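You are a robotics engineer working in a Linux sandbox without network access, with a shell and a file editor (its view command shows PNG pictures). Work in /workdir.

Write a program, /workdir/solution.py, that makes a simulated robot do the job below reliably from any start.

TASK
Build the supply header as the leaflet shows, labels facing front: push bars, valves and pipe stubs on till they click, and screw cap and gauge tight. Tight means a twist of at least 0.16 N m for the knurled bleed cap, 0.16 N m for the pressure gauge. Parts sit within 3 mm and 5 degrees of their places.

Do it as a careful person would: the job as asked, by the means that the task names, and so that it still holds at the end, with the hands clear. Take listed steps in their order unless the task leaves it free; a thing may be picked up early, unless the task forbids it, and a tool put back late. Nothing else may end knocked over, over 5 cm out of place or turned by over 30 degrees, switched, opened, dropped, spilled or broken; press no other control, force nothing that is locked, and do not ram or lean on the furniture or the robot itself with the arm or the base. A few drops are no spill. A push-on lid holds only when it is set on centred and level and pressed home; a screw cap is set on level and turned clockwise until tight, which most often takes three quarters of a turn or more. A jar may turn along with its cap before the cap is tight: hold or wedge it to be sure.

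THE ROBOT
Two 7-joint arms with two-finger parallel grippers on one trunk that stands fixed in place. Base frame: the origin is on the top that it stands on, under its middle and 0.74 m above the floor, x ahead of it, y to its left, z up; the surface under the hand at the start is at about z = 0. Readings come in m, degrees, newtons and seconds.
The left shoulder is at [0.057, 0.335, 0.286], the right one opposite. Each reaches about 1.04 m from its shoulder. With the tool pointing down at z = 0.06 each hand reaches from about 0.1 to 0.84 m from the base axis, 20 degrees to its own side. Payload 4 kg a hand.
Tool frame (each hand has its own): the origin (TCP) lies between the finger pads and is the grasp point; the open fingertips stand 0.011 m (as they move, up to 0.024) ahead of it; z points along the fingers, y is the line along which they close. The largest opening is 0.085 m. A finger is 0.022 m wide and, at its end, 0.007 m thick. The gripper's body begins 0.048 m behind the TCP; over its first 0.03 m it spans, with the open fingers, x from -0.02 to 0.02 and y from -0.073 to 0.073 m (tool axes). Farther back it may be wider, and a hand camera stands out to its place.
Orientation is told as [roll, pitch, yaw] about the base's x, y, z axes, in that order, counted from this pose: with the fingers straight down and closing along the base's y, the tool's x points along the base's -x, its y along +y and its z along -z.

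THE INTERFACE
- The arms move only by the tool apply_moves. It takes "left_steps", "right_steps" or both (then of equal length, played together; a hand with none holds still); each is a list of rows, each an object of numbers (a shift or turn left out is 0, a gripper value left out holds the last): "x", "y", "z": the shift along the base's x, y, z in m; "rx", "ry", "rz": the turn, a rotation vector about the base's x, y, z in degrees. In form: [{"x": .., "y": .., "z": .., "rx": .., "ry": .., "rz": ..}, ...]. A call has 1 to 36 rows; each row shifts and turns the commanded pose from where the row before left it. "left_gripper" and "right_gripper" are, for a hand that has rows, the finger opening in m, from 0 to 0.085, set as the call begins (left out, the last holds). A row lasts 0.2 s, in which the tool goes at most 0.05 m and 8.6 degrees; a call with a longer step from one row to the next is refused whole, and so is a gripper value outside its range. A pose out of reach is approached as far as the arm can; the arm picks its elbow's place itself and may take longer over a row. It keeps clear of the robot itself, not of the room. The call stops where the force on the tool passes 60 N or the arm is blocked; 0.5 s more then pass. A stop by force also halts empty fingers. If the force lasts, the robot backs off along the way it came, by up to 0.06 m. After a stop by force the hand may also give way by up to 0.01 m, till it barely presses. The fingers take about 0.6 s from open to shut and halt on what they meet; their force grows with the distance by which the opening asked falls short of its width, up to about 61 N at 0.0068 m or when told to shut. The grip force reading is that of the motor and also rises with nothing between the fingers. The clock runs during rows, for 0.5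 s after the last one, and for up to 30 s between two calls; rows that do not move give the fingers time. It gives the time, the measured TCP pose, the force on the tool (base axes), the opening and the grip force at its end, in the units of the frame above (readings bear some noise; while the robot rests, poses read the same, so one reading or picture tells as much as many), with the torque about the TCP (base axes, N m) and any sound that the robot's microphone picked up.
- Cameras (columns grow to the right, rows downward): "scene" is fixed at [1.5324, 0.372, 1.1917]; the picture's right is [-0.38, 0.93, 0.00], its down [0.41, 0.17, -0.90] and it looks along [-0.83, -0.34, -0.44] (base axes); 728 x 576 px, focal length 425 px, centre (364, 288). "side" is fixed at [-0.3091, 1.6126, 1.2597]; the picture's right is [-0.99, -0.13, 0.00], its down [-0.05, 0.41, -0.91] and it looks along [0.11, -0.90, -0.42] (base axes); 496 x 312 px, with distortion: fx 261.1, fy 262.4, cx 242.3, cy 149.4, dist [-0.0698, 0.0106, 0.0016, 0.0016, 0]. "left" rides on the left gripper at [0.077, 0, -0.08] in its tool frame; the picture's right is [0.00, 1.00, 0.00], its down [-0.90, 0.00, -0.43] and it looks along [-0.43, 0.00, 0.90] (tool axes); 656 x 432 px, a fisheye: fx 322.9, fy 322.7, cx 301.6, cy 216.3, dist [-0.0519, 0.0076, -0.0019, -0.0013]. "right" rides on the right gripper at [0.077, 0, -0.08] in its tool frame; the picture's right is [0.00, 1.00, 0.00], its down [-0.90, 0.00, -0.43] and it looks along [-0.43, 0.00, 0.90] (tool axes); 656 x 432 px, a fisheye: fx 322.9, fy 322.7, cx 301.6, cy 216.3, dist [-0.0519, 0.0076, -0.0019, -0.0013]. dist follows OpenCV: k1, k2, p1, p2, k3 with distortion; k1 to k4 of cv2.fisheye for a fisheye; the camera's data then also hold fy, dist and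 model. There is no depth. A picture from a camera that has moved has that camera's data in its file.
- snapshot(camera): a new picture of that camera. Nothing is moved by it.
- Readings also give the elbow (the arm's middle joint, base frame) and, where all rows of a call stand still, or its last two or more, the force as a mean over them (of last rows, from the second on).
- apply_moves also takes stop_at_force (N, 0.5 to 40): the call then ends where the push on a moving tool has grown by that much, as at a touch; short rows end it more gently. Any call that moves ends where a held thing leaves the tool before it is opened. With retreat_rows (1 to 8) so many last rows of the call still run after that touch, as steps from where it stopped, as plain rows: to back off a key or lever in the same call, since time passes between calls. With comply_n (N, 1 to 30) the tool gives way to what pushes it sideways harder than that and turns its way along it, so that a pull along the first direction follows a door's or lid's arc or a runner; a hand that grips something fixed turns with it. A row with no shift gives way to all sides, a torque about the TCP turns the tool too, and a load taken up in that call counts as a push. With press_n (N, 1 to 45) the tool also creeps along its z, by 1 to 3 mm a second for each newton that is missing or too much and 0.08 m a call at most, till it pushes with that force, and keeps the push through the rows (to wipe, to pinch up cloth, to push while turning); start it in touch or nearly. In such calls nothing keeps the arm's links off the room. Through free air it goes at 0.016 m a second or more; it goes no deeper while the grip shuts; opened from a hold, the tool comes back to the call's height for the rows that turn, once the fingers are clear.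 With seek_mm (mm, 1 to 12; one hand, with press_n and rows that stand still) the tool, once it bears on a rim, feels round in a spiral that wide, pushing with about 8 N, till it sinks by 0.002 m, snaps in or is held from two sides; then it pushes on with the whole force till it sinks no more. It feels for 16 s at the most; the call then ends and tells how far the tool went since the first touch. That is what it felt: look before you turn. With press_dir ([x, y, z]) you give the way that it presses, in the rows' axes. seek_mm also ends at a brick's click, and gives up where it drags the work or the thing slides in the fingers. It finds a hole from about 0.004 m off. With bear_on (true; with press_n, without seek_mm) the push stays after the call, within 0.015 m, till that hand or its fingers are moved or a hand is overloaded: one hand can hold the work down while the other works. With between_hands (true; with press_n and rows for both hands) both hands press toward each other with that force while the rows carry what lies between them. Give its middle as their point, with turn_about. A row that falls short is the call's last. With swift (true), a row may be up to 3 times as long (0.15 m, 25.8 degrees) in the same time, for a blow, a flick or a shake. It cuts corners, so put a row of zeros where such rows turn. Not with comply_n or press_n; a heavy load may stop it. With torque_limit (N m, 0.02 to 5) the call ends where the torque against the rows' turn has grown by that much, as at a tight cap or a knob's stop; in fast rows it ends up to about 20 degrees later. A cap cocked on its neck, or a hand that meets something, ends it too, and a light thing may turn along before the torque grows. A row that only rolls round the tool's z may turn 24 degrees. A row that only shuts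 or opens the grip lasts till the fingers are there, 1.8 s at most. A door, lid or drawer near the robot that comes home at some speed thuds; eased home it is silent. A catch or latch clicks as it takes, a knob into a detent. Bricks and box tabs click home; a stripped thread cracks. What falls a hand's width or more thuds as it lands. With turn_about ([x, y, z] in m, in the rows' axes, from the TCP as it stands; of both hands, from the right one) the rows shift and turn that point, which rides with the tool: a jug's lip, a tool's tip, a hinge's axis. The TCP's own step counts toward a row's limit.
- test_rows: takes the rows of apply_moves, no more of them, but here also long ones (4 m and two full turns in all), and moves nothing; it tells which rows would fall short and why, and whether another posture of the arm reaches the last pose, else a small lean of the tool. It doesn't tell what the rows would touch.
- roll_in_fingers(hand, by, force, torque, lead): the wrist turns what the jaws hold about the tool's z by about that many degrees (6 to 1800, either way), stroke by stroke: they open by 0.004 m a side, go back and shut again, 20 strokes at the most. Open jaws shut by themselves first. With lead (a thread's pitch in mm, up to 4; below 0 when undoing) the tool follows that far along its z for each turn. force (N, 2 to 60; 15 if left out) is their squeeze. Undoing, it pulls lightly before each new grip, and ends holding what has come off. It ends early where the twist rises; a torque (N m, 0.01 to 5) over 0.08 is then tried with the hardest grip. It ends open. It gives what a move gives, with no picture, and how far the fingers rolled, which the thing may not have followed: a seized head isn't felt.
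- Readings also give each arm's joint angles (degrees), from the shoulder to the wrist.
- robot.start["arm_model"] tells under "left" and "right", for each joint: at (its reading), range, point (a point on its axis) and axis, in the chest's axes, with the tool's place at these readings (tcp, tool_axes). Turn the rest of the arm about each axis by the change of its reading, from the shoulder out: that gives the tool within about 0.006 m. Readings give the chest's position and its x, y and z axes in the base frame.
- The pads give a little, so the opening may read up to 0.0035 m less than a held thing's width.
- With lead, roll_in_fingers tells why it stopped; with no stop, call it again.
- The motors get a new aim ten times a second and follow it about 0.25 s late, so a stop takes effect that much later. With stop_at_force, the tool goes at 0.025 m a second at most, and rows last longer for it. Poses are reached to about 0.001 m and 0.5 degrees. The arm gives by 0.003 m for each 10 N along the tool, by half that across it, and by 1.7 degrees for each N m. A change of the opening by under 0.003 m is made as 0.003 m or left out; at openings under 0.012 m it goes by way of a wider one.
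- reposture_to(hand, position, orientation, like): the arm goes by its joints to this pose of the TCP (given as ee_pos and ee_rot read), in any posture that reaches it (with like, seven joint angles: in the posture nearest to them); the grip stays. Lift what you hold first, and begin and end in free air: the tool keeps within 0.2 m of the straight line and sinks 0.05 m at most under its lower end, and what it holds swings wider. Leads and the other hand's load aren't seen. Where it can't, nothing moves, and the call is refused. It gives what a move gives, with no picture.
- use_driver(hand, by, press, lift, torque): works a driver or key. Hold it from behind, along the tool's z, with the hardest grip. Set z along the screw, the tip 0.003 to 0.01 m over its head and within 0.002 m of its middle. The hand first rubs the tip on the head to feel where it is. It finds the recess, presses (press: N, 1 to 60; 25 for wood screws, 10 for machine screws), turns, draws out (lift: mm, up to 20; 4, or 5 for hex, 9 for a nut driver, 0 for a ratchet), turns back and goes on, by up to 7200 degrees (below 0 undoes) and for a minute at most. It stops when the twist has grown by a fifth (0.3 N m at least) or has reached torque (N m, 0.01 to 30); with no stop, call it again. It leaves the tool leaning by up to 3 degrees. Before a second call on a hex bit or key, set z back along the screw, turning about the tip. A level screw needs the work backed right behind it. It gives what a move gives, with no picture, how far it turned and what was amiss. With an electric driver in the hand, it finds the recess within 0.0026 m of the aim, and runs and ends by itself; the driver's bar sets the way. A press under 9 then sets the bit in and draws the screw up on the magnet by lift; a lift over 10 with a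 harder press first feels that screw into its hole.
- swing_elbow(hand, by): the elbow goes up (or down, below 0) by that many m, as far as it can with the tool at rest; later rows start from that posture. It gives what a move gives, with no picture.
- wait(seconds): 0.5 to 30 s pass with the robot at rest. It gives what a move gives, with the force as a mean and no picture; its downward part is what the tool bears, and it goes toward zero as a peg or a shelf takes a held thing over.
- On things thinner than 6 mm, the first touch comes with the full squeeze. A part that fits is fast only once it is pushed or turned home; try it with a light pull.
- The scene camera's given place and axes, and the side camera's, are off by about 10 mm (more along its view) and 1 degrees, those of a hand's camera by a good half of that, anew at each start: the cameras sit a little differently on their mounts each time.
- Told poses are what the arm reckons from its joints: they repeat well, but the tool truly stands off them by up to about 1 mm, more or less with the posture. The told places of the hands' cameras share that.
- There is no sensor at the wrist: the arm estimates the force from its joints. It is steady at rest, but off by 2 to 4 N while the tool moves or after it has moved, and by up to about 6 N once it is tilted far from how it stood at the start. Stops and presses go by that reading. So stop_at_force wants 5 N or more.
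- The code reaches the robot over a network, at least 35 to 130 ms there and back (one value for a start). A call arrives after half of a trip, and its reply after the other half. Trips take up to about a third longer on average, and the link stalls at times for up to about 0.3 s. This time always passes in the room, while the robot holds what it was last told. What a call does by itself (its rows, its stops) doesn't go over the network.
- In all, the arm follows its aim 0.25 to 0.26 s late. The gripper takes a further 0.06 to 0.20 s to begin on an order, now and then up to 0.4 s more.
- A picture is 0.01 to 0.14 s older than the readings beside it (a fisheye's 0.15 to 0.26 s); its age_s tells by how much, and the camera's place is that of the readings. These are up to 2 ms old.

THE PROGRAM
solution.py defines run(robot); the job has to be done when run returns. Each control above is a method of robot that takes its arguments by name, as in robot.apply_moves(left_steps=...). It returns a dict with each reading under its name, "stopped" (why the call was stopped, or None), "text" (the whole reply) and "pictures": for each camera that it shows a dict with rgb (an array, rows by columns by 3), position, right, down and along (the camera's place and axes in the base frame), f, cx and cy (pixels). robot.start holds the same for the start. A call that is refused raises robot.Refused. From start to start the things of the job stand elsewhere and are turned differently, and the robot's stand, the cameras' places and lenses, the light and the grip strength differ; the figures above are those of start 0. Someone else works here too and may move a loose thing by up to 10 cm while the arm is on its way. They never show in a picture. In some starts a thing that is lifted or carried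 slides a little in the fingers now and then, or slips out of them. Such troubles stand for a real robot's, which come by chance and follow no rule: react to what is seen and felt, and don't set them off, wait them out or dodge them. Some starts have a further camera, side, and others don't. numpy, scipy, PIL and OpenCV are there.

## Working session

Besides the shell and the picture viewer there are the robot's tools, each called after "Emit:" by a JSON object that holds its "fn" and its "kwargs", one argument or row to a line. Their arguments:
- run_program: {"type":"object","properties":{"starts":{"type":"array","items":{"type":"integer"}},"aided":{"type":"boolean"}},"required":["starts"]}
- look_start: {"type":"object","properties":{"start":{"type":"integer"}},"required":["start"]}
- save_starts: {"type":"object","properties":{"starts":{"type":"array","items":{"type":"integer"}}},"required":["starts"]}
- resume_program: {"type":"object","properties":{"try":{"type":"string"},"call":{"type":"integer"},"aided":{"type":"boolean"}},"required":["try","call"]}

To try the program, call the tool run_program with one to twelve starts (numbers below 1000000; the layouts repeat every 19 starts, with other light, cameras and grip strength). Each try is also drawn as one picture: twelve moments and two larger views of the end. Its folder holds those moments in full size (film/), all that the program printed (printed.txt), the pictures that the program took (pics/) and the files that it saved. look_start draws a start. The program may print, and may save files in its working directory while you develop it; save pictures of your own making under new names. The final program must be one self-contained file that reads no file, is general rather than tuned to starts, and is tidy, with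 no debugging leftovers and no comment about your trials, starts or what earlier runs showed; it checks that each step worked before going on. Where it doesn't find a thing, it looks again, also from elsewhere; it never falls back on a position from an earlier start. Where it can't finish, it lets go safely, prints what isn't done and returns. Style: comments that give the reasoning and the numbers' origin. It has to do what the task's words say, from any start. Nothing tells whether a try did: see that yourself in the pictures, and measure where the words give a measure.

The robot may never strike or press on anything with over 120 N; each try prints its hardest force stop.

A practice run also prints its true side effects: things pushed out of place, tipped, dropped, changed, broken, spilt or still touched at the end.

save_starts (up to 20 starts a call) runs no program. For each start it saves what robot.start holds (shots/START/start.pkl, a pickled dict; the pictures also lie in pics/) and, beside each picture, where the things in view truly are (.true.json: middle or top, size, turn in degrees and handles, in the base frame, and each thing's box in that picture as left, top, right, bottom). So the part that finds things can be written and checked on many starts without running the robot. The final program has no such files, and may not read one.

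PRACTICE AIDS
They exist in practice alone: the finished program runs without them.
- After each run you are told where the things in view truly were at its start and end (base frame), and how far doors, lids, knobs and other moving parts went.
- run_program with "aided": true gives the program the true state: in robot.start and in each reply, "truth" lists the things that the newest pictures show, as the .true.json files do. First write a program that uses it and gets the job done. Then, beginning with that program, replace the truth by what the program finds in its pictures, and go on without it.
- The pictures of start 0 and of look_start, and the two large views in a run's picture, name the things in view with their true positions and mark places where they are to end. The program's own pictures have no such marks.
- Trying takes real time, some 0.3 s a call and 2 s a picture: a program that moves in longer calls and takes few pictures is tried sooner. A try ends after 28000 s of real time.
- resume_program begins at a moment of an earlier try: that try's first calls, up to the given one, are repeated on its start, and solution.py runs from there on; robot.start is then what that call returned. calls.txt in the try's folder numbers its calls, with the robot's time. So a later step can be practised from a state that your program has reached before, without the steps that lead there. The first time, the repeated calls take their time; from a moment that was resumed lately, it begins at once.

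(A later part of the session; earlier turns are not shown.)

```bash
cd /workdir; cat src/p7_work.py
```

```text
# ----------------------------------------------------------------------------------------------
# The work
# ----------------------------------------------------------------------------------------------

SCREWED = (CAP, GAUGE)
TIGHT = 0.35        # N m: twice what is asked, since the wrist's own estimate is off by up to 0.15
PITCH = 1.7         # mm: cap and gauge sink by 5 mm in their three turns


class Step:
    """One part of the header: it goes at this offset (mm) on the part of an earlier step, or on the board."""

    def __init__(self, kind, after, offset, entry):
        self.kind, self.after, self.offset = kind, after, shift(np.multiply(offset, MM))
        self.entry = entry * MM     # from the first overlap down to the seat
        self.part = None            # once it is fitted


def leaflet():
    """The steps in the leaflet's order."""
    bars = {hue: Step(BAR[hue], None, (x, 0, CLIP_FLOOR), 20) for hue, x in ROWS.items()}
    steps = [*bars.values(), Step(GAUGE, bars[BLUE], (0, NIPPLE, 31.6), 10), Step(CAP, bars[RED], (0, NIPPLE, 31.6), 10)]
    for hue in ROWS:
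        # The valve beside the nipple comes first, while there is still room on its other side.
        valves = [Step(VALVE[hue], bars[hue], (0, y, 31), 19) for y in SPIGOTS[::-1]]
        steps += valves + [Step(STUB[hue], valve, (0, 0, 34.6), 19.4) for valve in valves]
    return steps


class Fitter:
    """Carries out the moves, and checks each by what is seen, felt and heard."""

    def __init__(self, robot):
        self.robot, self.bench, self.steps = robot, Bench(robot), leaflet()
        self.move = None        # the move whose part is in the fingers
        self.held = None        # that part's pose in the tool's frame
        self.lifted = False

    def seat(self, step):
        return (step.after.part if step.after else self.bench.board).pose @ step.offset

    def due(self):
        """The steps that may come next: both bars, which are one step of the leaflet, or else the first one open."""
        steps = [step for step in self.steps if step.part is None]
        return [step for step in steps if step.after is None] or steps[:1]

    def survey(self):
        self.bench.survey([(step.kind, self.seat(step)) for step in self.due()] if self.bench.board else [])

    # ---- carrying

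    def go(self, arm, goal, then=(), grip=None):
        part = self.move.part if self.move else None
        load = [carry(self.held, part.shape.skin)] if part else []
        self.bench.use(arm)
        # The empty hand arrives with a reserve in its joints, which it may use up once it is laden.
        arm.travel(goal, safe_height(arm, arm.pose, goal, self.bench.relief(but=part), *load), then, grip,
                   reserves=(3, 0) if part else (5,))

    def check_grip(self, move):
        # The pads give by up to 3.5 mm, and a valve that is held by its side may roll its handle away.
        give = 13.5 if move.part.kind in VALVE.values() and not move.grasp.firm else 4.5
        if not -give * MM < move.arm.opening - move.grasp.width < 2 * MM:
            raise Trouble(f"the {move.part.kind.name} is not in the fingers as it should be")

    def descend(self, move, tool):
        if move.arm.touch(tool, 10)["stopped"]:
            raise Trouble(f"the fingers met something on the way down to the {move.part.kind.name}")

    def approach(self, move, opening):
        """Goes above the part and gives the tool's pose at it, or None if it is so far off that the plan is void."""
        part, start = move.part, move.tools[0]
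        self.go(move.arm, raised(start, HOVER), move.path, grip=opening)
        view = self.bench.look(move.arm)
        P(note(self, 'take', part))
        self.bench.confirm(view, part.middle, but=part)
        self.bench.locate(part, view)
        tool = part.pose @ inverse(move.origin) @ start
        return tool if close(start, tool, 4, 6) else None

    def take(self, move, tool):
        arm, part = move.arm, move.part
        self.descend(move, tool)
        arm.grip(0)
        P('  grip', fmt(tool, arm.pose), round(1e3 * (arm.opening - move.grasp.width), 1))
        self.check_grip(move)
        part.pose = squared(part.kind, part.pose)
        self.move, self.held, self.lifted, move.origin = move, inverse(arm.pose) @ part.pose, False, part.pose
        # Closing has centred the part between the pads.
        self.held[1, 3] = (inverse(tool) @ part.pose)[1, 3]

    def feel_out(self, view):
        """Keeps track of where the part sits in the fingers."""
        arm, part = self.move.arm, self.move.part
        part.pose = arm.pose @ self.held
        P(note(self, 'hand', part))
        P('  hand', inhand(self, view))
        seen = slid(part, self.bench.things(but=part), view, arm.pose @ shift(0, 0, 0.015))
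        P('  SLID', fmt(part.pose, seen), errors([Part(part.kind, seen)])) if seen is not part.pose else 0
        part.pose, self.held = seen, inverse(arm.pose) @ seen

    def tool_for(self, pose, planned):
        """The tool's pose that has the held part at this pose; where its turn is of no matter, as planned."""
        kind = self.move.part.kind
        if kind.round or (kind in VALVE.values() and not self.move.grasp.firm):
            pose = pose @ turn("z", heading((inverse(pose) @ planned @ self.held)[:3, 0]))
        return pose @ inverse(self.held)

    def bring(self, pose, planned, above):
        """Carries the part to so far above this pose, and gives the picture from there."""
        arm = self.move.arm
        self.lifted = True
        arm.rise(LIFT)
        tool = self.tool_for(pose, planned)
        P(maydrop(self, raised(tool, above)))
        self.go(arm, raised(tool, above), [tool])
        view = self.bench.look(arm)
        self.check_grip(self.move)
        self.feel_out(view)
        return view

    def lower(self, tool, force):
        """Goes down to this pose or till it meets that force, and tells how far above the pose it ends.

        A move ends up to 1 mm and 0.5 degrees off. What that comes to at the part's foot is made good
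        on the way, by shifting alone: small turns only trade one joint's stiction for another's.
        """
        arm, foot = self.move.arm, self.held[:3, 3]
        arm.touch(shift(carry(tool, foot) - carry(arm.pose, foot)) @ arm.pose, force)
        return arm.pose[2, 3] - tool[2, 3]

    def let_go(self):
        move, self.move = self.move, None
        move.arm.grip(move.grasp.opening)
        move.arm.rise(HOVER)

    def put_down(self, pose, planned):
        arm, part = self.move.arm, self.move.part
        self.bench.confirm(self.bring(pose, planned, 0.04), pose[:3, 3], but=part)
        tool = self.tool_for(pose, planned)
        arm.move([raised(tool, 0.012)], stride=0.015)
        if self.lower(raised(tool, -2 * MM), 7) > 0.012:
            raise Trouble(f"the {part.kind.name} met something as it was put down")
        P('  down', fmt(tool, arm.pose), arm.force)
        part.pose, part.measured = tool @ self.held, False
        self.let_go()

    def tip_up(self):
        move = self.move
        offset = move.arm.pose @ inverse(move.tools[0])
        move.arm.move([offset @ tool for tool in move.tools[1:]])
        P('  tipped', move.arm.force, move.arm.opening, glance(self, move))
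        move.part.pose, move.part.measured = moved_to(move.goal, carry(offset, move.goal[:3, 3])), False
        move.part.pose[2, 3] = move.goal[2, 3]
        self.let_go()

    def shove(self, move, tool):
        self.descend(move, tool)
        move.arm.touch(shift(tool[:3, 3] - move.tools[0][:3, 3]) @ move.tools[-1], 12)
        P('  shoved', fmt(tool, move.arm.pose), move.arm.force)
        # Back by a little, so as not to lift or tip the part on the way up.
        back = tool[:3, 3] - move.arm.pose[:3, 3]
        move.arm.move([shift(back * min(1, 4 * MM / (np.linalg.norm(back) + MM))) @ move.arm.pose])
        move.arm.rise(HOVER)
        self.survey()

    # ---- fitting

    def enter(self, step):
        """Lowers the part into its clips, onto its spigot or into its socket, as far as it goes freely."""
        arm, part, planned, held = self.move.arm, self.move.part, self.move.tools[-1], self.held
        view = self.bring(self.seat(step), planned, step.entry + 0.035)
        if not close(held, self.held, 12, 10):
            raise Trouble(f"the {part.kind.name} has slid too far in the fingers to be pushed home")
        self.bench.sight_header(view, but=part)
        tool = self.tool_for(self.seat(step), planned)
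        arm.move([raised(tool, step.entry + 0.013)], stride=0.01)
        self.lower(raised(tool, step.entry + 3 * MM), 7)
        P('  above', fmt(tool, arm.pose), offseat(self, step))
        arm.clicked = False
        self.lower(raised(tool, -MM), 7)
        P('  touch', fmt(tool, arm.pose), arm.force)
        # Stopped within 2.5 mm of the first overlap, it stands on a rim and has to feel its way in.
        if arm.pose[2, 3] - tool[2, 3] > step.entry - 2.5 * MM:
            arm.press(10, rows=4, seek_mm=3)
            P('  SEEK', fmt(tool, arm.pose), arm.force)
            self.check_grip(self.move)
            if arm.pose[2, 3] - tool[2, 3] > step.entry - 2.5 * MM:
                raise Trouble(f"the {part.kind.name} does not go in")
            arm.move([moved_to(tool, arm.pose[:3, 3])])
        self.check_grip(self.move)
        self.lifted = False

    def is_fast(self):
        """A light pull, well over the heaviest part's 4 N."""
        arm, pose = self.move.arm, self.move.arm.pose
        fast = arm.touch(raised(pose, 0.012), 9)["stopped"]
        arm.touch(pose, 7)
        self.check_grip(self.move)
        return bool(fast)

    def click_home(self, step):
        move, arm = self.move, self.move.arm
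        arm.clicked = False
        was_fast = on_seat(move.part, self.seat(step)) and self.is_fast()
        if not was_fast:
            self.enter(step)
        seated = self.tool_for(self.seat(step), arm.pose)
        # From 25 to 40 N on, by the grip's strength, the fingers slide down the part instead.
        for force in (32, 40):
            if not arm.clicked and arm.pose[2, 3] > seated[2, 3] - 4 * MM:
                arm.press(force)
                P('  press', force, arm.clicked, fmt(seated, arm.pose), arm.force)
        move.part.pose = self.seat(step)
        self.let_go()
        if not arm.clicked:
            arm = self.push_on_top(move.part)
        if not (arm.clicked or was_fast):
            raise Trouble(f"the {step.kind.name} did not click")

    def push_on_top(self, part):
        """With shut fingertips, which can't slide; on a bar they fit between the middle spigots."""
        top = part.pose[2, 3] + (26 * MM if part.kind in BAR.values() else part.shape.corners[:, 2].max())
        relief, place = self.bench.relief(), [*part.pose[:2, 3], top]
        choices = []
        for yaw, pitch in itertools.product(range(0, 360, 30), (0, 15, -15, 30, -30)):
            # Of leaning fingertips, the lower edge (11 mm from their middle) comes onto the part's middle.
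            tool = tool_pose(place, yaw, pitch) @ shift(11 * MM * np.sign(pitch), 0, -fingertip(0))
            choices.append((abs(pitch) / 5 + crowding(relief, carry(raised(tool, 5 * MM), hand_shape(0).skin)), tool))
        arm, tool = handiest(choices, self.bench)
        self.go(arm, raised(tool, 0.05), [tool], grip=0)
        arm.clicked = False
        arm.touch(raised(tool, -MM), 7)
        for force in (30, 45):
            if not arm.clicked:
                arm.press(force, rows=15)
                P('  TOP', force, arm.clicked, fmt(tool, arm.pose), arm.force)
        arm.rise(HOVER)
        return arm

    def roll(self, arm, degrees):
        """Screws on, stroke by stroke; tells how far, and whether that ended at the torque."""
        reply = arm.read(self.robot.roll_in_fingers(hand=arm.name, by=degrees, force=20, torque=TIGHT,
                                                    lead=PITCH * np.sign(degrees)))
        P('  roll', round(1e3 * arm.pose[2, 3], 1), [line for line in reply["text"].split("\n") if line.startswith(("fingers", "strokes", "stopped", "heard"))])
        return float(reply["text"].split("fingers rolled:")[1].split()[0]), "torque asked for" in reply["text"]

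    def screw_tight(self, step):
        arm, part = self.move.arm, self.move.part
        if on_seat(part, self.seat(step)) and self.is_fast():
            # An earlier attempt has left it cocked or loose, so it comes off first.
            for _ in range(2):
                self.roll(arm, -700)
                arm.grip(0)
        self.enter(step)
        arm.press(6, rows=4)
        # One call ends after some two and a half turns, and it takes about three.
        turned, tight = 0, False
        for _ in range(4):
            if not tight:
                degrees, tight = self.roll(arm, 1800)
                turned += degrees
        part.pose = self.seat(step)
        self.let_go()
        if not tight or turned < 600:
            raise Trouble(f"the {step.kind.name} " + ("jams on its thread" if tight else "does not get tight"))

    def look_over(self, part, valve):
        """A picture of the header from above this part, and from the front if a valve's handle is to be seen."""
        arm = next(arm for arm in self.bench.arms if not arm.parked)
        if valve:
            place = np.r_[part.pose[:2, 3], max(part.corners[:, 2].max() + 0.05, 0.17)]
            arm, tool = handiest([((yaw / 45) ** 2 + abs(pitch) / 15 + 30 * up, tool_pose(place + up * UP, yaw, pitch))
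                                  for yaw in range(-45, 46, 15) for pitch in (0, 12) for up in (0, 0.03)], self.bench)
            self.go(arm, tool, grip=0.06)
        view = self.bench.look(arm)
        P(note(self, 'inspect', part))
        return view

    def inspect(self, step, part):
        """Checks in a picture that the part is down on its seat, and turns its valve's handle to the front."""
        valve = part if step.kind in VALVE.values() else step.after.part if step.kind in STUB.values() else None
        for tries_left in range(5, -1, -1):
            view = self.look_over(part, valve)
            self.bench.sight_header(view, but=part)
            part.pose = self.seat(step)
            colours, height, _ = self.bench.measure(part, view)
            P('  inspect', round(colours, 2), round(height * 1e3, 1), offseat(self, step, part))
            # From above, a slim part's height is seen to about 5 mm only; the click or the turns tell the rest.
            if colours < 0.3 or height > (3 if step.after is None else 8) * MM:
                raise Trouble(f"the {step.kind.name} is not down on its seat")
            yaw = self.bench.measure(valve, view)[2] if valve else 0
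            P('  yaw', round(yaw, 1), errors([valve])) if valve else 0
            # Of the 5 degrees allowed, one goes to the measurement and, before its stub is on, one to that.
            # A turn by less than 4 degrees may be lost in the give of the pads, and is tried only twice.
            if abs(yaw) < (4 if tries_left < 4 else 2.2 if part is valve else 3.2):
                return
            if tries_left:
                self.turn_handle(valve, yaw)
        print(f"A {valve.kind.name} stays turned by {yaw:.0f} degrees.")

    def turn_handle(self, valve, yaw):
        move = cheapest(turnings(valve, yaw, self.bench), self.bench)
        if move is None:
            raise Trouble(f"no hand gets at the {valve.kind.name} to turn it")
        arm, tool = move.arm, move.tools[0]
        self.go(arm, raised(tool, HOVER + 0.02), move.path, grip=move.grasp.opening)
        self.descend(move, tool)
        arm.grip(0)
        P('  TURN', describe(move), round(1e3 * (arm.opening - move.grasp.width), 1))
        arm.move([turned @ inverse(tool) @ arm.pose for turned in move.tools[1:]])
        arm.grip(move.grasp.opening)
        arm.rise(HOVER + 0.02)

    def install(self, step):
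        # The longest way has three moves before the fitting one, and each may have to be planned twice.
        for _ in range(8):
            move = choose_move(step.kind, self.seat(step), self.bench)
            P(step.kind.name, describe(move))
            tool = self.approach(move, move.grasp.opening if move.grasp else 0)
            if tool is None:
                continue
            if move.how == SHOVE:
                self.shove(move, tool)
                continue
            self.take(move, tool)
            if move.how == SET_DOWN:
                self.put_down(move.goal, move.tools[-1])
            elif move.how == TIP_UP:
                self.tip_up()
            else:
                (self.screw_tight if step.kind in SCREWED else self.click_home)(step)
                self.inspect(step, move.part)
                self.bench.loose.remove(move.part)
                self.bench.fitted.append(move.part)
                step.part = move.part
                return
        raise Trouble(f"the {step.kind.name} gets no nearer to its seat")

    # ---- trouble

    def put_aside(self):
        """A part that is still held goes back to where it came from, or else to some free place."""
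        move, bench = self.move, self.bench
        key = bench.arms.index(move.arm), grasps(move.part.kind).index(move.grasp)
        places = [place for place in resting_places(move.part, bench, bench.relief(but=move.part)) if key in place.tools]
        places = sorted(places, key=lambda place: place.costs[key])[:4]
        for pose, tool in [(move.origin, move.tools[0])] + [(place.pose, place.tools[key]) for place in places]:
            try:
                return self.put_down(pose, tool)
            except Trouble as trouble:
                P('  ASIDE', trouble)
                if not self.holding():
                    return
        # Not from a height, at least: down till it bears on whatever is there.
        for _ in range(3):
            if move.arm.touch(raised(move.arm.pose, -0.15), 7)["stopped"]:
                return

    def holding(self):
        if not (self.move and self.lifted):
            return False
        self.move.arm.read(self.robot.wait(seconds=0.5))
        return self.move.arm.opening > 5 * MM

    def recover(self):
        """Leaves both hands empty and clear."""
        if self.holding():
            self.put_aside()
        self.move = None
        for arm in self.bench.arms:
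            if arm.pose[2, 3] < 0.2:
                arm.grip(arm.opening + 12 * MM * (arm.opening > 5 * MM))
                arm.rows([{"z": 0.015}] * 5)

    def build(self):
        """Any trouble is met by a new look at everything; a step gets six attempts."""
        seen, attempts = False, 0
        while self.due():
            try:
                if not seen:
                    self.survey()
                    seen = True
                # The higher bar goes first: it stands, or it lies on the board or on the other, and so makes room.
                levels = {part.kind: round(part.middle[2] / 0.006) for part in self.bench.loose}
                self.install(max(self.due(), key=lambda step: levels.get(step.kind, 0)))
                attempts = 0
            except (Trouble, self.robot.Refused) as trouble:
                P('TROUBLE', trouble)
                seen, attempts = False, attempts + 1
                self.recover()
                if attempts == 6:
                    raise


def run(robot):
    fitter = Fitter(robot)
    try:
        fitter.build()
    except (Trouble, robot.Refused) as trouble:
        print(f"Stopped: {trouble}. Not fitted:", ", ".join(step.kind.name for step in fitter.steps if step.part is None))
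    for arm in fitter.bench.arms:
        try:
            arm.park()
        except Trouble as trouble:
            print(f"Not parked: {trouble}")
```

```bash
cd /workdir; cat src/p5_bench.py; cat src/p3_vision.py
```

```text
# ----------------------------------------------------------------------------------------------
# The bench: what stands where
# ----------------------------------------------------------------------------------------------

# Camera places for one arm's half of a survey: x, distance sideways from the board, z, the tool's
# yaw from the arm's own direction, and its pitch. The yaws stay within one turn of the wrist.
# The second round looks from other sides and farther afield.
LOOKOUTS = (((0.27, 0.27, 0.32, -60, 15), (0.27, 0.0, 0.31, -60, 5), (0.42, 0.05, 0.34, -180, 15),
             (0.38, 0.27, 0.33, -180, 10), (0.22, 0.24, 0.32, -300, 10), (0.27, 0.0, 0.3, -300, 15)),
            ((0.2, 0.42, 0.35, -60, 20), (0.33, 0.15, 0.32, -90, 10), (0.42, -0.05, 0.35, -150, 20),
             (0.42, 0.38, 0.36, -180, 20), (0.44, 0.17, 0.35, -220, 20), (0.24, 0.1, 0.33, -290, 20),
             (0.3, 0.35, 0.34, -300, 5)))
CAMERA = shift(0.077, 0, -0.08)     # in the tool's frame
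GROUPS = ([RACK], [*BAR.values()], [*VALVE.values()] * 3, [GAUGE], [*STUB.values()] * 3, [CAP])


class Bench:
    """The arms, and all that is known of the things before them."""

    def __init__(self, robot):
        self.robot = robot
        self.arms = Arm(robot, "right"), Arm(robot, "left")
        self.board, self.fitted, self.loose, self.clutter = None, [], [], 0.0
        self.rounds = itertools.cycle(LOOKOUTS)
        # The arms' feet and the mast between them are as grey as the table, so no picture finds them.
        column = Shape([lathe([(0, 100), (TALLEST / MM, 100)], GREY)])
        self.feet = [Thing(column, shift(foot * [1, 1, 0])) for foot in (*(arm.shoulder for arm in self.arms), UP)]

    def things(self, but=None):
        return [thing for thing in [self.board] + self.fitted + self.loose if thing is not but]

    def relief(self, but=None):
        return Relief(self.things(but) + self.feet, self.clutter)

    def use(self, arm):
        """The other arm keeps out of the way while this one works."""
        self.arms[arm is self.arms[0]].park()

    def look(self, arm):
        # A fisheye's picture is up to 0.26 s old, and the arm takes as long to come to rest.
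        arm.read(self.robot.wait(seconds=0.5))
        return View(self.robot.snapshot(camera=arm.name)["pictures"][arm.name], arm)

    def tour(self, middle):
        """Pictures of both hands' cameras all round this y."""
        views, lookouts = [], next(self.rounds)
        for arm in sorted(self.arms, key=lambda arm: arm.parked):
            self.use(arm)
            for x, aside, z, yaw, pitch in lookouts:
                place = np.array([x, middle + np.sign(arm.shoulder[1]) * aside, z])
                outward = (place - arm.shoulder) * [1, 1, 0]
                # Neither too near the arm's own shoulder nor too far from it.
                reach = np.linalg.norm(outward)
                place += outward * (np.clip(reach, 0.24, 0.52) / reach - 1)
                try:
                    arm.travel(tool_pose(place, arm.azimuth(place) + yaw, pitch) @ inverse(CAMERA), 0.22, grip=0.085)
                except Trouble as trouble:
                    P('tour:', trouble)
                    continue    # the other pictures will do
                views.append(self.look(arm))
        if len({view.arm for view in views}) < 2:
            raise Trouble("an arm could not go round for pictures")
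        return views

    @staticmethod
    def find_board(views):
        balance(views)
        cloud = Cloud(views, (0.05, -0.5, 0), (0.55, 0.9, 0.05), 6 * MM)
        return next(iter(search(cloud, views, [BOARD], [])), None)

    def survey(self, seats):
        """Finds afresh all that is not yet fitted. The first time, that also calibrates the cameras.

        An attempt that failed may have left a part on one of the seats (kinds and poses) that are due.
        """
        first = self.board is None
        if first:
            glimpse = self.find_board([View(self.robot.start["pictures"][arm.name], arm) for arm in self.arms])
            views = self.tour(glimpse.middle[1] if glimpse else np.mean([arm.home[1, 3] for arm in self.arms]))
            self.board = self.find_board(views)
            if self.board is None:
                raise Trouble("the board is not to be seen")
            calibrate([self.board], views, (12, 8, 4, 2, 2))
        else:
            views = self.tour(self.board.middle[1])
        y = self.board.middle[1]
        cloud = Cloud(views, (0.0, y - 0.55, 0), (0.56, y + 0.55, 0.08), 3.5 * MM)
        self.loose, perched = [], []
        for kind, seat in seats:
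            part, near = Part(kind, raised(seat, 5 * MM)), nearest_views(views, Part(kind, seat), 6)
            edges = fit_part(part, self.things(), near, (1, 1, 8, 1, 1, 5 * (kind in VALVE.values())), (14, 8, 4, 2))
            P('  perched?', kind.name, round(edges, 2), round(agreement(part, self.things(), near), 2))
            if edges > 0.4 and agreement(part, self.things(), near) > 0.6:
                (perched if kind is CAP else self.loose).append(part)
        for group in GROUPS:
            wanted = list(group)
            for part in self.fitted + self.loose:
                if part.kind in wanted:
                    wanted.remove(part.kind)
            if wanted:
                self.loose += search(cloud, views, wanted, self.things(), fallen=not first and group != [RACK])
        # A bare nipple looks much like a cap, so one that is seen there counts only if there is no other.
        if not any(part.kind is CAP for part in self.loose):
            self.loose += perched
        if first:
            calibrate(self.things(), views, (3, 2))
        self.clutter = carve(views, self.things())
        P('survey', len(self.loose), errors(self.loose))

    def confirm(self, view, spot, but):
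        """Nothing that stood within a hand's reach of this spot has since been moved, perhaps into the way."""
        for part in self.loose:
            if part is not but and np.linalg.norm((part.middle - spot)[:2]) < 0.18:
                # A part that is there rates over 0.5 even from the worst side, one that is gone about 0.1.
                likeness = agreement(part, self.things(but=part), [view])
                P('      still', part.kind.name, round(likeness, 2)) if likeness < 0.55 else 0
                if likeness < 0.3:
                    raise Trouble(f"a {part.kind.name} is no longer where it was")

    def locate(self, part, view):
        """Fits a loose part in a picture from above it; one that was set down may have rocked or turned."""
        others, upright, tries = self.things(but=part), abs(part.pose[2, 2]) > 0.9, []
        slack = (3, 3, 0.3, 0, 0, 0 if part.kind.round and upright else 4)
        for x, y in itertools.product((0,) if part.measured else (0, -7, 7), repeat=2):
            other = Part(part.kind, shift(x * MM, y * MM, 0) @ part.pose)
            edges = fit_part(other, others, [view], slack, (10, 5, 2))
            tries.append((edges, agreement(other, others, [view]), other.pose))
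        edges, colours, pose = max(tries, key=lambda entry: entry[0] * entry[1] ** 2)
        P('  locate', round(edges, 2), round(colours, 2), fmt(part.pose, pose), errors([Part(part.kind, pose)]))
        # A part that is there rates over 0.5 in both, the bare table under 0.3.
        if edges < 0.35 or colours < 0.5:
            raise Trouble(f"the {part.kind.name} is no longer where it was")
        part.pose = pose
        if part.kind is CAP and not part.measured:
            tell_ends(part, others, [view])
        part.measured = True

    def sight_header(self, view, but):
        """Shifts the header to where this picture has it, which takes up the arm's own error there."""
        header = [self.board] + self.fitted
        whole = Group(header)
        edges = fit(whole, self.loose, [view], (1.5, 1.5, 1, 0.05, 0.05, 0.2), (5, 2, 2), frame=shift(but.pose[:3, 3]))
        P('  header', round(edges, 2), fmt(shift(but.pose[:3, 3]), whole.pose @ shift(but.pose[:3, 3])))
        for thing in header:
            thing.pose = whole.pose @ thing.pose

    def measure(self, part, view):
        """How well a seated part's colours agree, how far above its pose it stands, and by how much it is turned."""
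        others, other = self.things(but=part), Part(part.kind, part.pose)
        fit_part(other, others, [view], (0.2, 0.2, 4, 0, 0, 8 * (part.kind in VALVE.values())), (10, 5, 2), part.pose)
        error = inverse(part.pose) @ other.pose
        return agreement(other, others, [view]), error[2, 3], heading(error[:3, 0])


# ----------------------------------------------------------------------------------------------
# Pictures, and fitting shapes to their edges
# ----------------------------------------------------------------------------------------------

# How each material shows in the three features of hues(), as a mixture fitted to sample pixels of it:
# weight, mean and spread. Most have several entries, for their lit, shaded and shiny sides.
COLOURS = [
    (GREY, 2.34, (0.0, 0.0, 0.06), (0.02, 0.02, 0.11)),
    (GREY, 0.66, (0.01, -0.02, -0.44), (0.02, 0.02, 0.16)),
    (WOOD, 0.59, (0.11, -0.2, 0.32), (0.04, 0.02, 0.1)),
    (WOOD, 0.59, (0.19, -0.28, 0.03), (0.02, 0.03, 0.19)),
    (WOOD, 0.32, (0.24, -0.34, -0.31), (0.02, 0.03, 0.29)),
    (BRASS, 0.42, (0.26, -0.68, -0.47), (0.02, 0.05, 0.24)),
    (BRASS, 0.29, (0.21, -0.52, -0.6), (0.03, 0.09, 0.27)),
    (BRASS, 0.24, (0.32, -0.78, -0.68), (0.03, 0.07, 0.21)),
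    (BRASS, 0.06, (0.04, -0.21, 0.4), (0.04, 0.17, 0.12)),
    (COPPER, 0.26, (0.63, -0.54, -0.83), (0.06, 0.09, 0.15)),
    (COPPER, 0.04, (0.43, -0.37, -0.11), (0.08, 0.06, 0.21)),
    (RED, 0.35, (1.09, -0.13, -1.03), (0.16, 0.05, 0.4)),
    (RED, 0.34, (0.84, -0.31, -0.83), (0.17, 0.06, 0.2)),
    (RED, 0.31, (0.82, -0.06, -0.42), (0.14, 0.03, 0.2)),
    (BLUE, 0.38, (-0.19, 0.39, -0.41), (0.05, 0.05, 0.32)),
    (BLUE, 0.33, (-0.39, 0.56, -0.84), (0.1, 0.09, 0.45)),
    (BLUE, 0.28, (0.04, 0.17, -0.75), (0.08, 0.1, 0.21)),
    (BLACK, 0.41, (0.04, -0.01, -0.42), (0.02, 0.02, 0.32)),
    (BLACK, 0.29, (0.07, -0.03, -1.14), (0.03, 0.03, 0.16)),
    (WHITE, 0.3, (0.03, -0.04, 0.41), (0.03, 0.02, 0.15)),
]


def hues(rgb, grey):
    """Log ratios red : green and blue : green, and log brightness, with the table as neutral."""
    red, green, blue = np.moveaxis(np.log(rgb / grey + 0.06), -1, 0)
    return np.stack([red - green, blue - green, (red + green + blue) / 3], axis=-1)


class View:
    """One picture of a hand's fisheye camera."""

    def __init__(self, picture, arm):
        self.arm = arm
        self.image = cv2.GaussianBlur(picture["rgb"].astype(np.float32), (0, 0), 0.6)
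        axes = np.transpose([picture["right"], picture["down"], picture["along"]])
        self.told = shift(picture["position"])
        self.told[:3, :3] = Rotation.from_matrix(axes).as_matrix()
        self.focal = np.array([picture["f"], picture.get("fy", picture["f"])])
        self.centre = np.array([picture["cx"], picture["cy"]])
        self.lens = np.r_[np.asarray(picture["dist"])[::-1], 1.0]
        self.hand = [Thing(hand_shape(round(arm.opening / MM)), arm.pose)]
        self.place()

    def place(self):
        """Takes over the latest estimate of how the camera sits on the hand."""
        self.pose = self.told @ stepped(np.eye(4), self.arm.mount)
        self.clear = ~self.covered(self.hand, 3)

    def pixels(self, points):
        local = carry(inverse(self.pose), points)
        aside = np.hypot(local[..., 0], local[..., 1]) + 1e-12
        off_axis = np.arctan2(aside, local[..., 2])
        scale = off_axis * np.polyval(self.lens, np.minimum(off_axis, 1.2) ** 2) / aside
        return local[..., :2] * scale[..., None] * self.focal + self.centre

    def shows(self, pixels):
        """Inside the frame and inside the lens's circle, which darkens from about 1.03 focal lengths."""
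        size = np.array(self.image.shape[1::-1])
        return (((pixels > 2) & (pixels < size - 3)).all(axis=-1)
                & (np.linalg.norm((pixels - self.centre) / self.focal, axis=-1) < 1.0))

    def covered(self, things, grow):
        """The pixels that these things cover, with a border of so many pixels."""
        mask = np.zeros(self.image.shape[:2], np.uint8)
        for thing in things:
            for solid in thing.shape.solids:
                points = carry(thing.pose, solid.points)
                ahead = (points - self.pose[:3, 3]) @ self.pose[:3, 2] > 0.02
                if ahead.any():
                    cv2.fillConvexPoly(mask, cv2.convexHull(np.int32(self.pixels(points[ahead]) + 0.5)), 1)
        return cv2.dilate(mask, np.ones((2 * grow + 1,) * 2, np.uint8)) > 0

    def find(self, points):
        """Row and column of the points that are neither out of the picture nor behind the hand."""
        pixels = self.pixels(points)
        seen = self.shows(pixels)
        columns, rows = np.int32(pixels[seen] + 0.5).T
        clear = self.clear[rows, columns]
        seen[seen] = clear
        return seen, (rows[clear], columns[clear])

    def colours(self, rgb):
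        """How likely these pixel values are of each colour."""
        features = hues(rgb, self.arm.grey).astype(np.float32)
        odds = np.zeros(rgb.shape[:-1] + (8,), np.float32)
        for colour, weight, mean, spread in COLOURS:
            distance = (((features - np.float32(mean)) / np.float32(spread)) ** 2).sum(axis=-1)
            odds[..., colour] += weight / np.prod(spread) * (1 + distance / 6) ** -4.5
        odds[rgb.min(axis=-1) > 235] = np.eye(8)[WHITE]     # overexposed, so the ratios mean nothing
        return odds / odds.sum(axis=-1, keepdims=True)

    def outline(self, thing, others):
        """Where the thing should show an edge between two colours.

        Gives the points, the shift in space that moves each one outward by a pixel, the colours
        inside and outside, and the solids that they belong to.
        """
        eye = self.pose[:3, 3]
        local_eye = carry(inverse(thing.pose), eye)
        found = []
        for index, solid in enumerate(thing.shape.solids):
            sight = solid.points - local_eye
            facing = np.einsum("nfk,nk->nf", solid.faces, sight)
            rim = facing[:, 0] * facing[:, 1] < 0
            out = np.cross(sight[rim], solid.along[rim])
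            out *= np.sign(np.einsum("nfk,nk->n", solid.faces[rim], out))[:, None]
            # An edge that points at the camera is too short in the picture to be found.
            clear = np.linalg.norm(out, axis=1) > 0.15 * np.linalg.norm(sight[rim], axis=1)
            found.append(np.c_[solid.points[rim], out, np.full((rim.sum(), 2), (solid.colour, index))][clear])
        found = np.vstack(found)
        points = carry(thing.pose, found[:, :3])
        seen = self.shows(self.pixels(points))
        found, points = found[seen], points[seen]
        distance = np.linalg.norm(points - eye, axis=1, keepdims=True)
        out = found[:, 3:6] @ thing.pose[:3, :3].T
        out *= distance / self.focal[0] / np.linalg.norm(out, axis=1, keepdims=True)
        rays = np.vstack([points + k * out - eye for k in (-0.3, -1.6, 0.3, 1.6)])
        rays /= np.linalg.norm(rays, axis=1, keepdims=True)
        depth, colour = (values.reshape(4, -1) for values in cast([thing] + others + self.hand, eye, rays))
        keep = ((colour[:2] == found[:, 6]).all(axis=0) & (colour[2] == colour[3]) & (colour[2] != colour[0])
                & (depth[0] > distance[:, 0] - 4 * MM) & (depth[3] > distance[:, 0] - 8 * MM))
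        return points[keep], out[keep], colour[0, keep], colour[3, keep], found[keep, 7].astype(int)

    def edges(self, thing, others, reach):
        """Looks for the outline within so many pixels: points, outward steps, offsets and strengths."""
        points, out, inner, outer, _ = self.outline(thing, others)
        if not len(points):
            return points, out, np.zeros(0), np.zeros(0)
        steps = np.arange(-2 * int(reach) - 6, 2 * int(reach) + 7) / 2
        start = self.pixels(points)
        lines = (start[:, None] + steps[:, None] * (self.pixels(points + out) - start)[:, None]).astype(np.float32)
        rgb = cv2.remap(self.image, lines[..., 0], lines[..., 1], cv2.INTER_LINEAR)
        odds, each = self.colours(rgb), np.arange(len(points))
        # The right colours 1 to 3 pixels to either side tell an edge from shadows and highlights ...
        side = ndimage.uniform_filter1d(odds[each, :, inner] - odds[each, :, outer], 5, axis=1)
        contrast = np.clip(side[:, 2:-10] - side[:, 10:-2], 0, None) / 2
        # ... and the steepest change of the pixel values tells where exactly it lies.
        slope = np.linalg.norm(rgb[:, 2:] - rgb[:, :-2], axis=2)[:, 4:-4]
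        peak = (slope[:, 1:-1] >= slope[:, :-2]) & (slope[:, 1:-1] > slope[:, 2:])
        strength = contrast * peak * slope[:, 1:-1] / (slope[:, 1:-1] + 8)
        best = np.argmax(strength / (1 + (steps[6:-6] / reach) ** 2), axis=1)
        before, at, after = (slope[each, best + k] for k in range(3))
        fine = np.clip((after - before) / (2 * (2 * at - before - after) + 1e-6), -0.5, 0.5)
        return points, out, steps[6 + best] + fine / 2, strength[each, best]


def solve_step(rows, offsets, weights, slack, drift, scale):
    """The change of the unknowns that meets the edges best, by reweighted least squares.

    An edge counts less from scale pixels off. The unknowns, which have changed by drift so far,
    are held near their first values with the standard deviations in slack.
    """
    step = np.zeros(len(slack))
    for _ in range(6):
        # Neighbouring edge points err alike, so each is taken as no better than one pixel.
        weighted = rows.T * weights / (1 + ((offsets - rows @ step) / scale) ** 2)
        step = np.linalg.solve(weighted @ rows + np.diag(slack ** -2.0), weighted @ offsets - drift / slack ** 2)
    return step


def fit(thing, others, views, slack, reaches=(8, 4, 2), frame=None):
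    """Moves a thing onto its edges in the pictures, and tells which share of them it then meets.

    The slack (three in mm, three in degrees) is how far it may be off, in the axes and about the
    origin of the frame; left out, these are the base's axes at the thing's middle.
    """
    slack = np.r_[np.multiply(slack[:3], MM), np.radians(slack[3:])] + 1e-6
    frame = shift(thing.middle) if frame is None else frame
    first, drift = thing.pose, np.zeros(6)
    for reach in reaches:
        points, out, offsets, strengths = map(np.concatenate, zip(*(view.edges(thing, others, reach) for view in views)))
        across = out / (out ** 2).sum(axis=1, keepdims=True) @ frame[:3, :3]
        rows = np.c_[across, np.cross(carry(inverse(frame), points) - drift[:3], across)]
        step = solve_step(rows, offsets, strengths, slack, drift, reach / 3)
        drift += step
        thing.pose = frame @ stepped(np.eye(4), drift) @ inverse(frame) @ first
    return np.sum((strengths > 0.12) & (np.abs(offsets - rows @ step) < 1.2)) / (len(points) + 10)


def calibrate(things, views, reaches):
    """Fits the cameras' mounts together with the places and yaws of things that rest on the table."""
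    arms = list(dict.fromkeys(view.arm for view in views))
    slack = np.r_[np.tile(np.r_[[5 * MM] * 3, [np.radians(0.6)] * 3], len(arms)),
                  np.tile([10 * MM, 10 * MM, np.radians(5)], len(things))]
    for reach in reaches:
        blocks = []
        for view, (index, thing) in itertools.product(views, enumerate(things)):
            points, out, offsets, strengths = view.edges(thing, [t for t in things if t is not thing], reach)
            across = out / (out ** 2).sum(axis=1, keepdims=True)
            rows = np.zeros((len(points), len(slack)))
            column, own = 6 * arms.index(view.arm), across @ view.told[:3, :3]
            rows[:, column:column + 6] = -np.c_[own, np.cross((points - view.pose[:3, 3]) @ view.told[:3, :3], own)]
            column = 6 * len(arms) + 3 * index
            rows[:, column:column + 3] = np.c_[across[:, :2], np.cross(points - thing.middle, across)[:, 2]]
            blocks.append((rows, offsets, strengths))
        drift = np.r_[np.ravel([arm.mount for arm in arms]), np.zeros(3 * len(things))]
        step = solve_step(*map(np.concatenate, zip(*blocks)), slack, drift, reach / 3)
        for arm, change in zip(arms, step.reshape(-1, 3)[:2 * len(arms)].reshape(-1, 6)):
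            arm.mount = arm.mount + change
        for view in views:
            view.place()
        for thing, (x, y, yaw) in zip(things, step[6 * len(arms):].reshape(-1, 3)):
            thing.pose = shift(thing.middle + [x, y, 0]) @ spin(yaw * UP) @ shift(-thing.middle) @ thing.pose
```

```bash
cd /workdir; grep -v -E "^ *[0-9.]+     +[a-z]" runs/019_start185/log.txt | cut -c1-260 | head -90
```

```text
  63.8 survey 17 [('red valve', [0.288, 0.572, 0.012])]
  63.8   lying [('red valve', [0.288, 0.571, 0.012], 91)] due 17
  63.8 red bar left cost 1.4 from [0.417, 0.538, 0.025] lean 0/0 yaw -86/-90 w 26 tip 3 seat
 102.2   locate 0.69 0.78 (-0.2 -0.9 -0.0|0.0 -0.0 -0.0) true(-0.2 -0.1 -0.0|yaw -0.4 tilt 0/0)
 107.6   grip (-0.5 0.0 0.3|-0.3 -0.1 0.1) -0.1
 112.7 TROUBLE INJECTED DROP of red bar at [0.329 0.42  0.172]
 186.1   perched? red bar 0.02 0.28
 186.1   perched? blue bar 0.01 0.28
 186.1 survey 17 [('red bar', [0.393, 0.429, 0.013]), ('red valve', [0.288, 0.572, 0.012])]
 186.1   lying [('hot header bar', [0.392, 0.428, 0.013], 90), ('red valve', [0.288, 0.571, 0.012], 91)] due 17
 186.1 blue bar left cost 4.8 from [0.427, 0.273, 0.025] lean 30/30 yaw -85/-90 w 26 tip 9 seat
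 229.7   locate 0.7 0.84 (-0.7 -0.4 0.2|0.0 -0.0 -0.2) true(-0.7 -1.1 -0.3|yaw -0.2 tilt 0/0)
 234.9   grip (0.0 -0.7 -0.4|-0.2 0.1 -0.1) -0.1
 240.5   hand col 0.87 loose 0.41 (0.2 0.1 -0.7|-0.1 -0.3 -0.0) true(-0.6 -0.5 -0.3|yaw 0.0 tilt 0/0)
 240.5   header 0.88 (-0.3 0.4 -0.1|0.0 0.0 -0.2)
 243.1   above (-0.1 -0.5 22.0|-0.0 0.3 0.4) true(0.6 -0.5 0.0|yaw -0.4 tilt 0/0)
 245.0   touch (-0.2 -0.0 1.5|-0.0 -0.1 0.2) [-1.   0.8 -1.5]
 247.2   press 32 True (-0.5 -0.2 0.4|-0.4 -0.2 0.2) [-4.52 -0.92 24.02]
 251.5   header 0.89 (0.2 0.1 0.2|0.0 -0.0 -0.1)
 251.5   inspect 0.83 0.9 true(-0.6 -1.1 -0.1|yaw 0.1 tilt 0/0)
 251.5 red bar left cost 16.6 from [0.393, 0.429, 0.013] lean 30/30 yaw -93/90 w 26 tip 13 to [0.44, 0.54, 0.01] up 0
 262.1   locate 0.74 0.8 (-0.4 -0.6 -0.1|0.0 -0.0 -0.3) true(-0.8 -0.5 0.0|yaw 0.0 tilt 90/90)
 267.5   grip (-0.2 -0.8 -0.0|0.3 0.1 0.3) -0.1
 276.8   hand col 0.76 loose 0.53 (-1.0 1.3 -0.1|-0.1 0.3 -0.1) true(-0.4 -0.0 -0.5|yaw 0.0 tilt 90/90)
 279.4   down (-0.2 0.6 0.2|0.1 0.0 0.1) [ 0.5 -1.   0.2]
 282.6 red bar left cost 3.0 from [0.41, 0.541, 0.013] lean 32/33 yaw 0/0 w 15 tip 41 TIP [0.45, 0.54, 0.0] up 1
 287.7   locate 0.58 0.83 (-0.5 2.7 0.4|-0.0 0.0 0.4) true(-0.5 -1.7 -0.5|yaw 0.0 tilt 90/90)
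 293.6   grip (-0.8 -1.0 -0.5|-0.1 -0.3 -0.1) 0.5
 299.3   tipped [ 0.8 -1.  -3.9] 0.0156 true(0.0 -0.3 -0.1|yaw 0.0 tilt 25/25)
 302.3 red bar left cost 2.1 from [0.447, 0.543, 0.025] lean 0/0 yaw 90/-90 w 26 tip 3 seat
 322.1   locate 0.71 0.77 (-2.1 1.0 0.1|0.0 -0.0 0.2) true(0.2 -1.8 -0.1|yaw -0.2 tilt 0/0)
 328.0   grip (0.9 0.5 0.2|-0.2 0.2 -0.3) -0.1
 330.0 TROUBLE left arm: stopped in row 1 (left hand): the held thing left the tool; the commanded pose is now the measured one
 409.9   perched? red bar 0.03 0.28
 409.9 survey 16 [('red bar', [0.479, 0.542, 0.013]), ('red valve', [0.288, 0.572, 0.012])]
 409.9   lying [('hot header bar', [0.478, 0.541, 0.013], 90), ('red valve', [0.288, 0.571, 0.012], 91)] due 16
 409.9 red bar left cost 10.8 from [0.479, 0.542, 0.013] lean 0/0 yaw -93/-150 w 26 tip 13 to [0.44, 0.66, 0.01] up 0
 452.3   locate 0.76 0.81 (0.1 -0.6 0.0|0.0 -0.0 -0.2) true(-1.3 -0.5 -0.1|yaw 0.0 tilt 90/90)
 458.2   grip (-0.0 -1.0 -0.5|-0.2 -0.4 -0.1) -0.1
 465.9   hand col 0.86 loose 0.67 (-0.4 0.6 1.3|0.1 0.4 0.1) true(-0.9 -1.2 -1.9|yaw 0.0 tilt 90/90)
 468.9   down (0.4 0.4 2.3|0.2 -0.1 0.0) [-1.9 -0.9 -2.8]
 471.8 red bar left cost 1.6 from [0.45, 0.641, 0.013] lean 45/45 yaw -60/-60 w 15 tip 40 TIP [0.44, 0.66, 0.0] up 1
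 478.2   locate 0.64 0.83 (0.6 -0.4 -0.2|-0.0 0.0 -0.1) true(-0.6 0.3 0.1|yaw 0.0 tilt 90/90)
 484.3   grip (-1.0 1.0 0.7|0.0 0.3 0.2) 0.5
 490.0   tipped [-2.3 -1.6 -2.6] 0.0156 true(0.2 0.0 -1.3|yaw 0.5 tilt 0/0)
 492.9 red bar left cost 1.9 from [0.437, 0.663, 0.025] lean 0/0 yaw -150/90 w 26 tip 3 seat
 499.3   locate 0.69 0.83 (-0.0 0.2 -0.2|0.0 -0.0 0.8) true(0.2 -0.5 -0.1|yaw 0.2 tilt 0/0)
 505.2   grip (-0.1 0.2 -0.9|-0.2 -0.3 -0.1) -0.1
 512.3   hand col 0.75 loose 0.61 (0.1 0.5 3.1|0.0 -0.2 0.1) true(0.1 -0.1 -4.4|yaw -0.0 tilt 0/0)
 512.3   SLID (-0.5 0.0 -3.1|0.2 -0.0 -0.1) true(0.7 -0.1 -1.3|yaw 0.1 tilt 0/0)
 512.3   header 0.67 (-0.6 -0.1 -0.1|-0.0 -0.0 0.1)
 515.0   above (-0.8 -0.2 22.6|0.3 -0.0 -0.1) true(-0.2 -0.8 -1.5|yaw 0.1 tilt 0/0)
 516.9   touch (0.1 -0.7 2.6|0.3 -0.2 -0.1) [-1.4 -0.8 -3.1]
 519.1   press 32 True (-0.1 -0.7 1.2|0.3 -0.2 -0.0) [-5.99 -1.87 24.13]
 523.4   header 0.73 (0.3 0.2 0.2|-0.0 -0.0 0.0)
 523.4   inspect 0.81 0.7 true(-0.3 -1.1 -0.2|yaw -0.1 tilt 0/0)
 523.4 gauge right cost 5.7 from [0.284, 0.18, 0.017] lean 0/0 yaw -135/-105 w 42 tip 13 seat
 540.5   locate 0.93 0.85 (-0.7 -0.6 -0.1|0.0 -0.0 0.0) true(-0.7 0.2 0.6|yaw 0.0 tilt 0/0)
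 546.4   grip (-0.3 0.8 0.7|-0.1 0.1 -0.4) -0.5
 551.3 TROUBLE INJECTED DROP of gauge at [0.283 0.18  0.236]
 620.0   perched? gauge 0.11 0.22
 620.0 survey 15 [('red valve', [0.288, 0.572, 0.012]), ('gauge', [0.311, 0.15, 0.021])]
 620.0   lying [('pressure gauge', [0.309, 0.15, 0.021], 92), ('red valve', [0.288, 0.571, 0.012], 91)] due 15
 620.0 gauge left cost 24.0 from [0.311, 0.15, 0.021] lean 0/0 yaw -140/-180 w 35 tip 17 to [0.43, 0.12, 0.02] up 0
 657.8   locate 0.82 0.91 (-1.4 -0.8 0.0|0.0 0.0 0.4) true(-0.5 0.4 0.2|yaw 0.0 tilt 92/90)
 663.7   grip (-0.7 -0.3 -0.5|-0.1 0.2 0.1) -0.1
 668.4   hand col 0.93 loose 0.54 (-1.1 0.2 0.5|-0.0 7.7 0.1) true(-0.6 0.1 0.3|yaw 0.0 tilt 90/90)
 668.4   SLID (-1.0 -0.2 -0.5|0.0 -7.7 0.0) true(0.5 0.3 0.8|yaw 0.0 tilt 90/90)
 670.8   down (0.1 -0.1 -0.3|0.1 0.1 -0.0) [-1.7 -1.1  3.3]
 673.6 gauge left cost 17.1 from [0.43, 0.101, 0.021] lean 45/45 yaw 90/-165 w 42 tip 12 to [0.43, 0.12, 0.0] up 1
 684.1   locate 0.82 0.81 (0.7 0.2 -0.1|0.0 0.0 -0.2) true(0.4 -1.3 0.3|yaw 0.0 tilt 92/90)
 690.2   grip (-0.3 -1.5 -0.2|-0.0 -0.0 -0.2) -0.5
 691.5 TROUBLE left arm: stopped in row 2 (left hand): the held thing left the tool; the commanded pose is now the measured one
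 765.2   perched? gauge 0.01 0.23
 765.2 survey 15 [('red valve', [0.288, 0.572, 0.012]), ('gauge', [0.445, 0.067, 0.017])]
 765.2   lying [('pressure gauge', [0.443, 0.066, 0.018], 180), ('red valve', [0.288, 0.571, 0.012], 91)] due 15
 765.2 gauge left cost 29.4 from [0.445, 0.067, 0.017] lean 45/45 yaw 121/90 w 42 tip 23 to [0.43, 0.5, 0.02] up 0
 815.8   locate 0.9 0.89 (-1.9 -0.1 -0.2|-0.0 -0.0 -0.0) true(0.2 -1.1 0.7|yaw 0.0 tilt 180/180)
 821.3   grip (-0.1 -0.2 0.1|0.0 -0.1 0.4) 0.1
 829.2   hand col 0.68 loose 0.89 (-0.4 0.5 1.3|0.0 0.2 -0.2) true(-0.3 -0.6 -1.3|yaw 0.0 tilt 90/90)
 831.6   down (0.4 0.0 1.1|0.2 -0.0 0.1) [-0.1 -1.3  4.6]
 835.1 gauge left cost 17.4 from [0.43, 0.521, 0.021] lean 45/45 yaw 90/165 w 42 tip 12 to [0.29, 0.16, 0.0] up 1
 854.2   locate 0.62 0.9 (6.0 2.1 -0.0|-0.0 -0.0 0.8) true(0.2 -2.2 0.2|yaw 0.0 tilt 92/90)
 854.2 gauge left cost 17.4 from [0.436, 0.523, 0.021] lean 45/45 yaw 91/165 w 42 tip 12 to [0.29, 0.16, 0.0] up 1
 862.6   locate 0.62 0.9 (-0.5 -0.3 -0.0|0.0 -0.0 -1.1) true(0.4 -1.9 0.2|yaw 0.0 tilt 92/90)
 868.4   grip (0.3 0.2 -0.4|-0.0 -0.4 0.0) 0.1
 876.6   hand col 0.92 loose 0.59 (-0.2 0.2 3.1|0.0 5.6 -0.2) true(0.9 0.1 -1.9|yaw 0.0 tilt 2/0)
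 876.6   SLID (-0.7 -0.0 -2.0|-1.3 -5.4 0.1) true(3.2 -0.3 0.1|yaw 0.0 tilt 2/5)
 879.3   down (0.3 0.1 0.4|-0.2 0.1 -0.0) [-0.1 -0.5  0.3]
 882.1 gauge right cost 5.7 from [0.29, 0.161, 0.017] lean 0/0 yaw -119/-105 w 42 tip 13 seat
```

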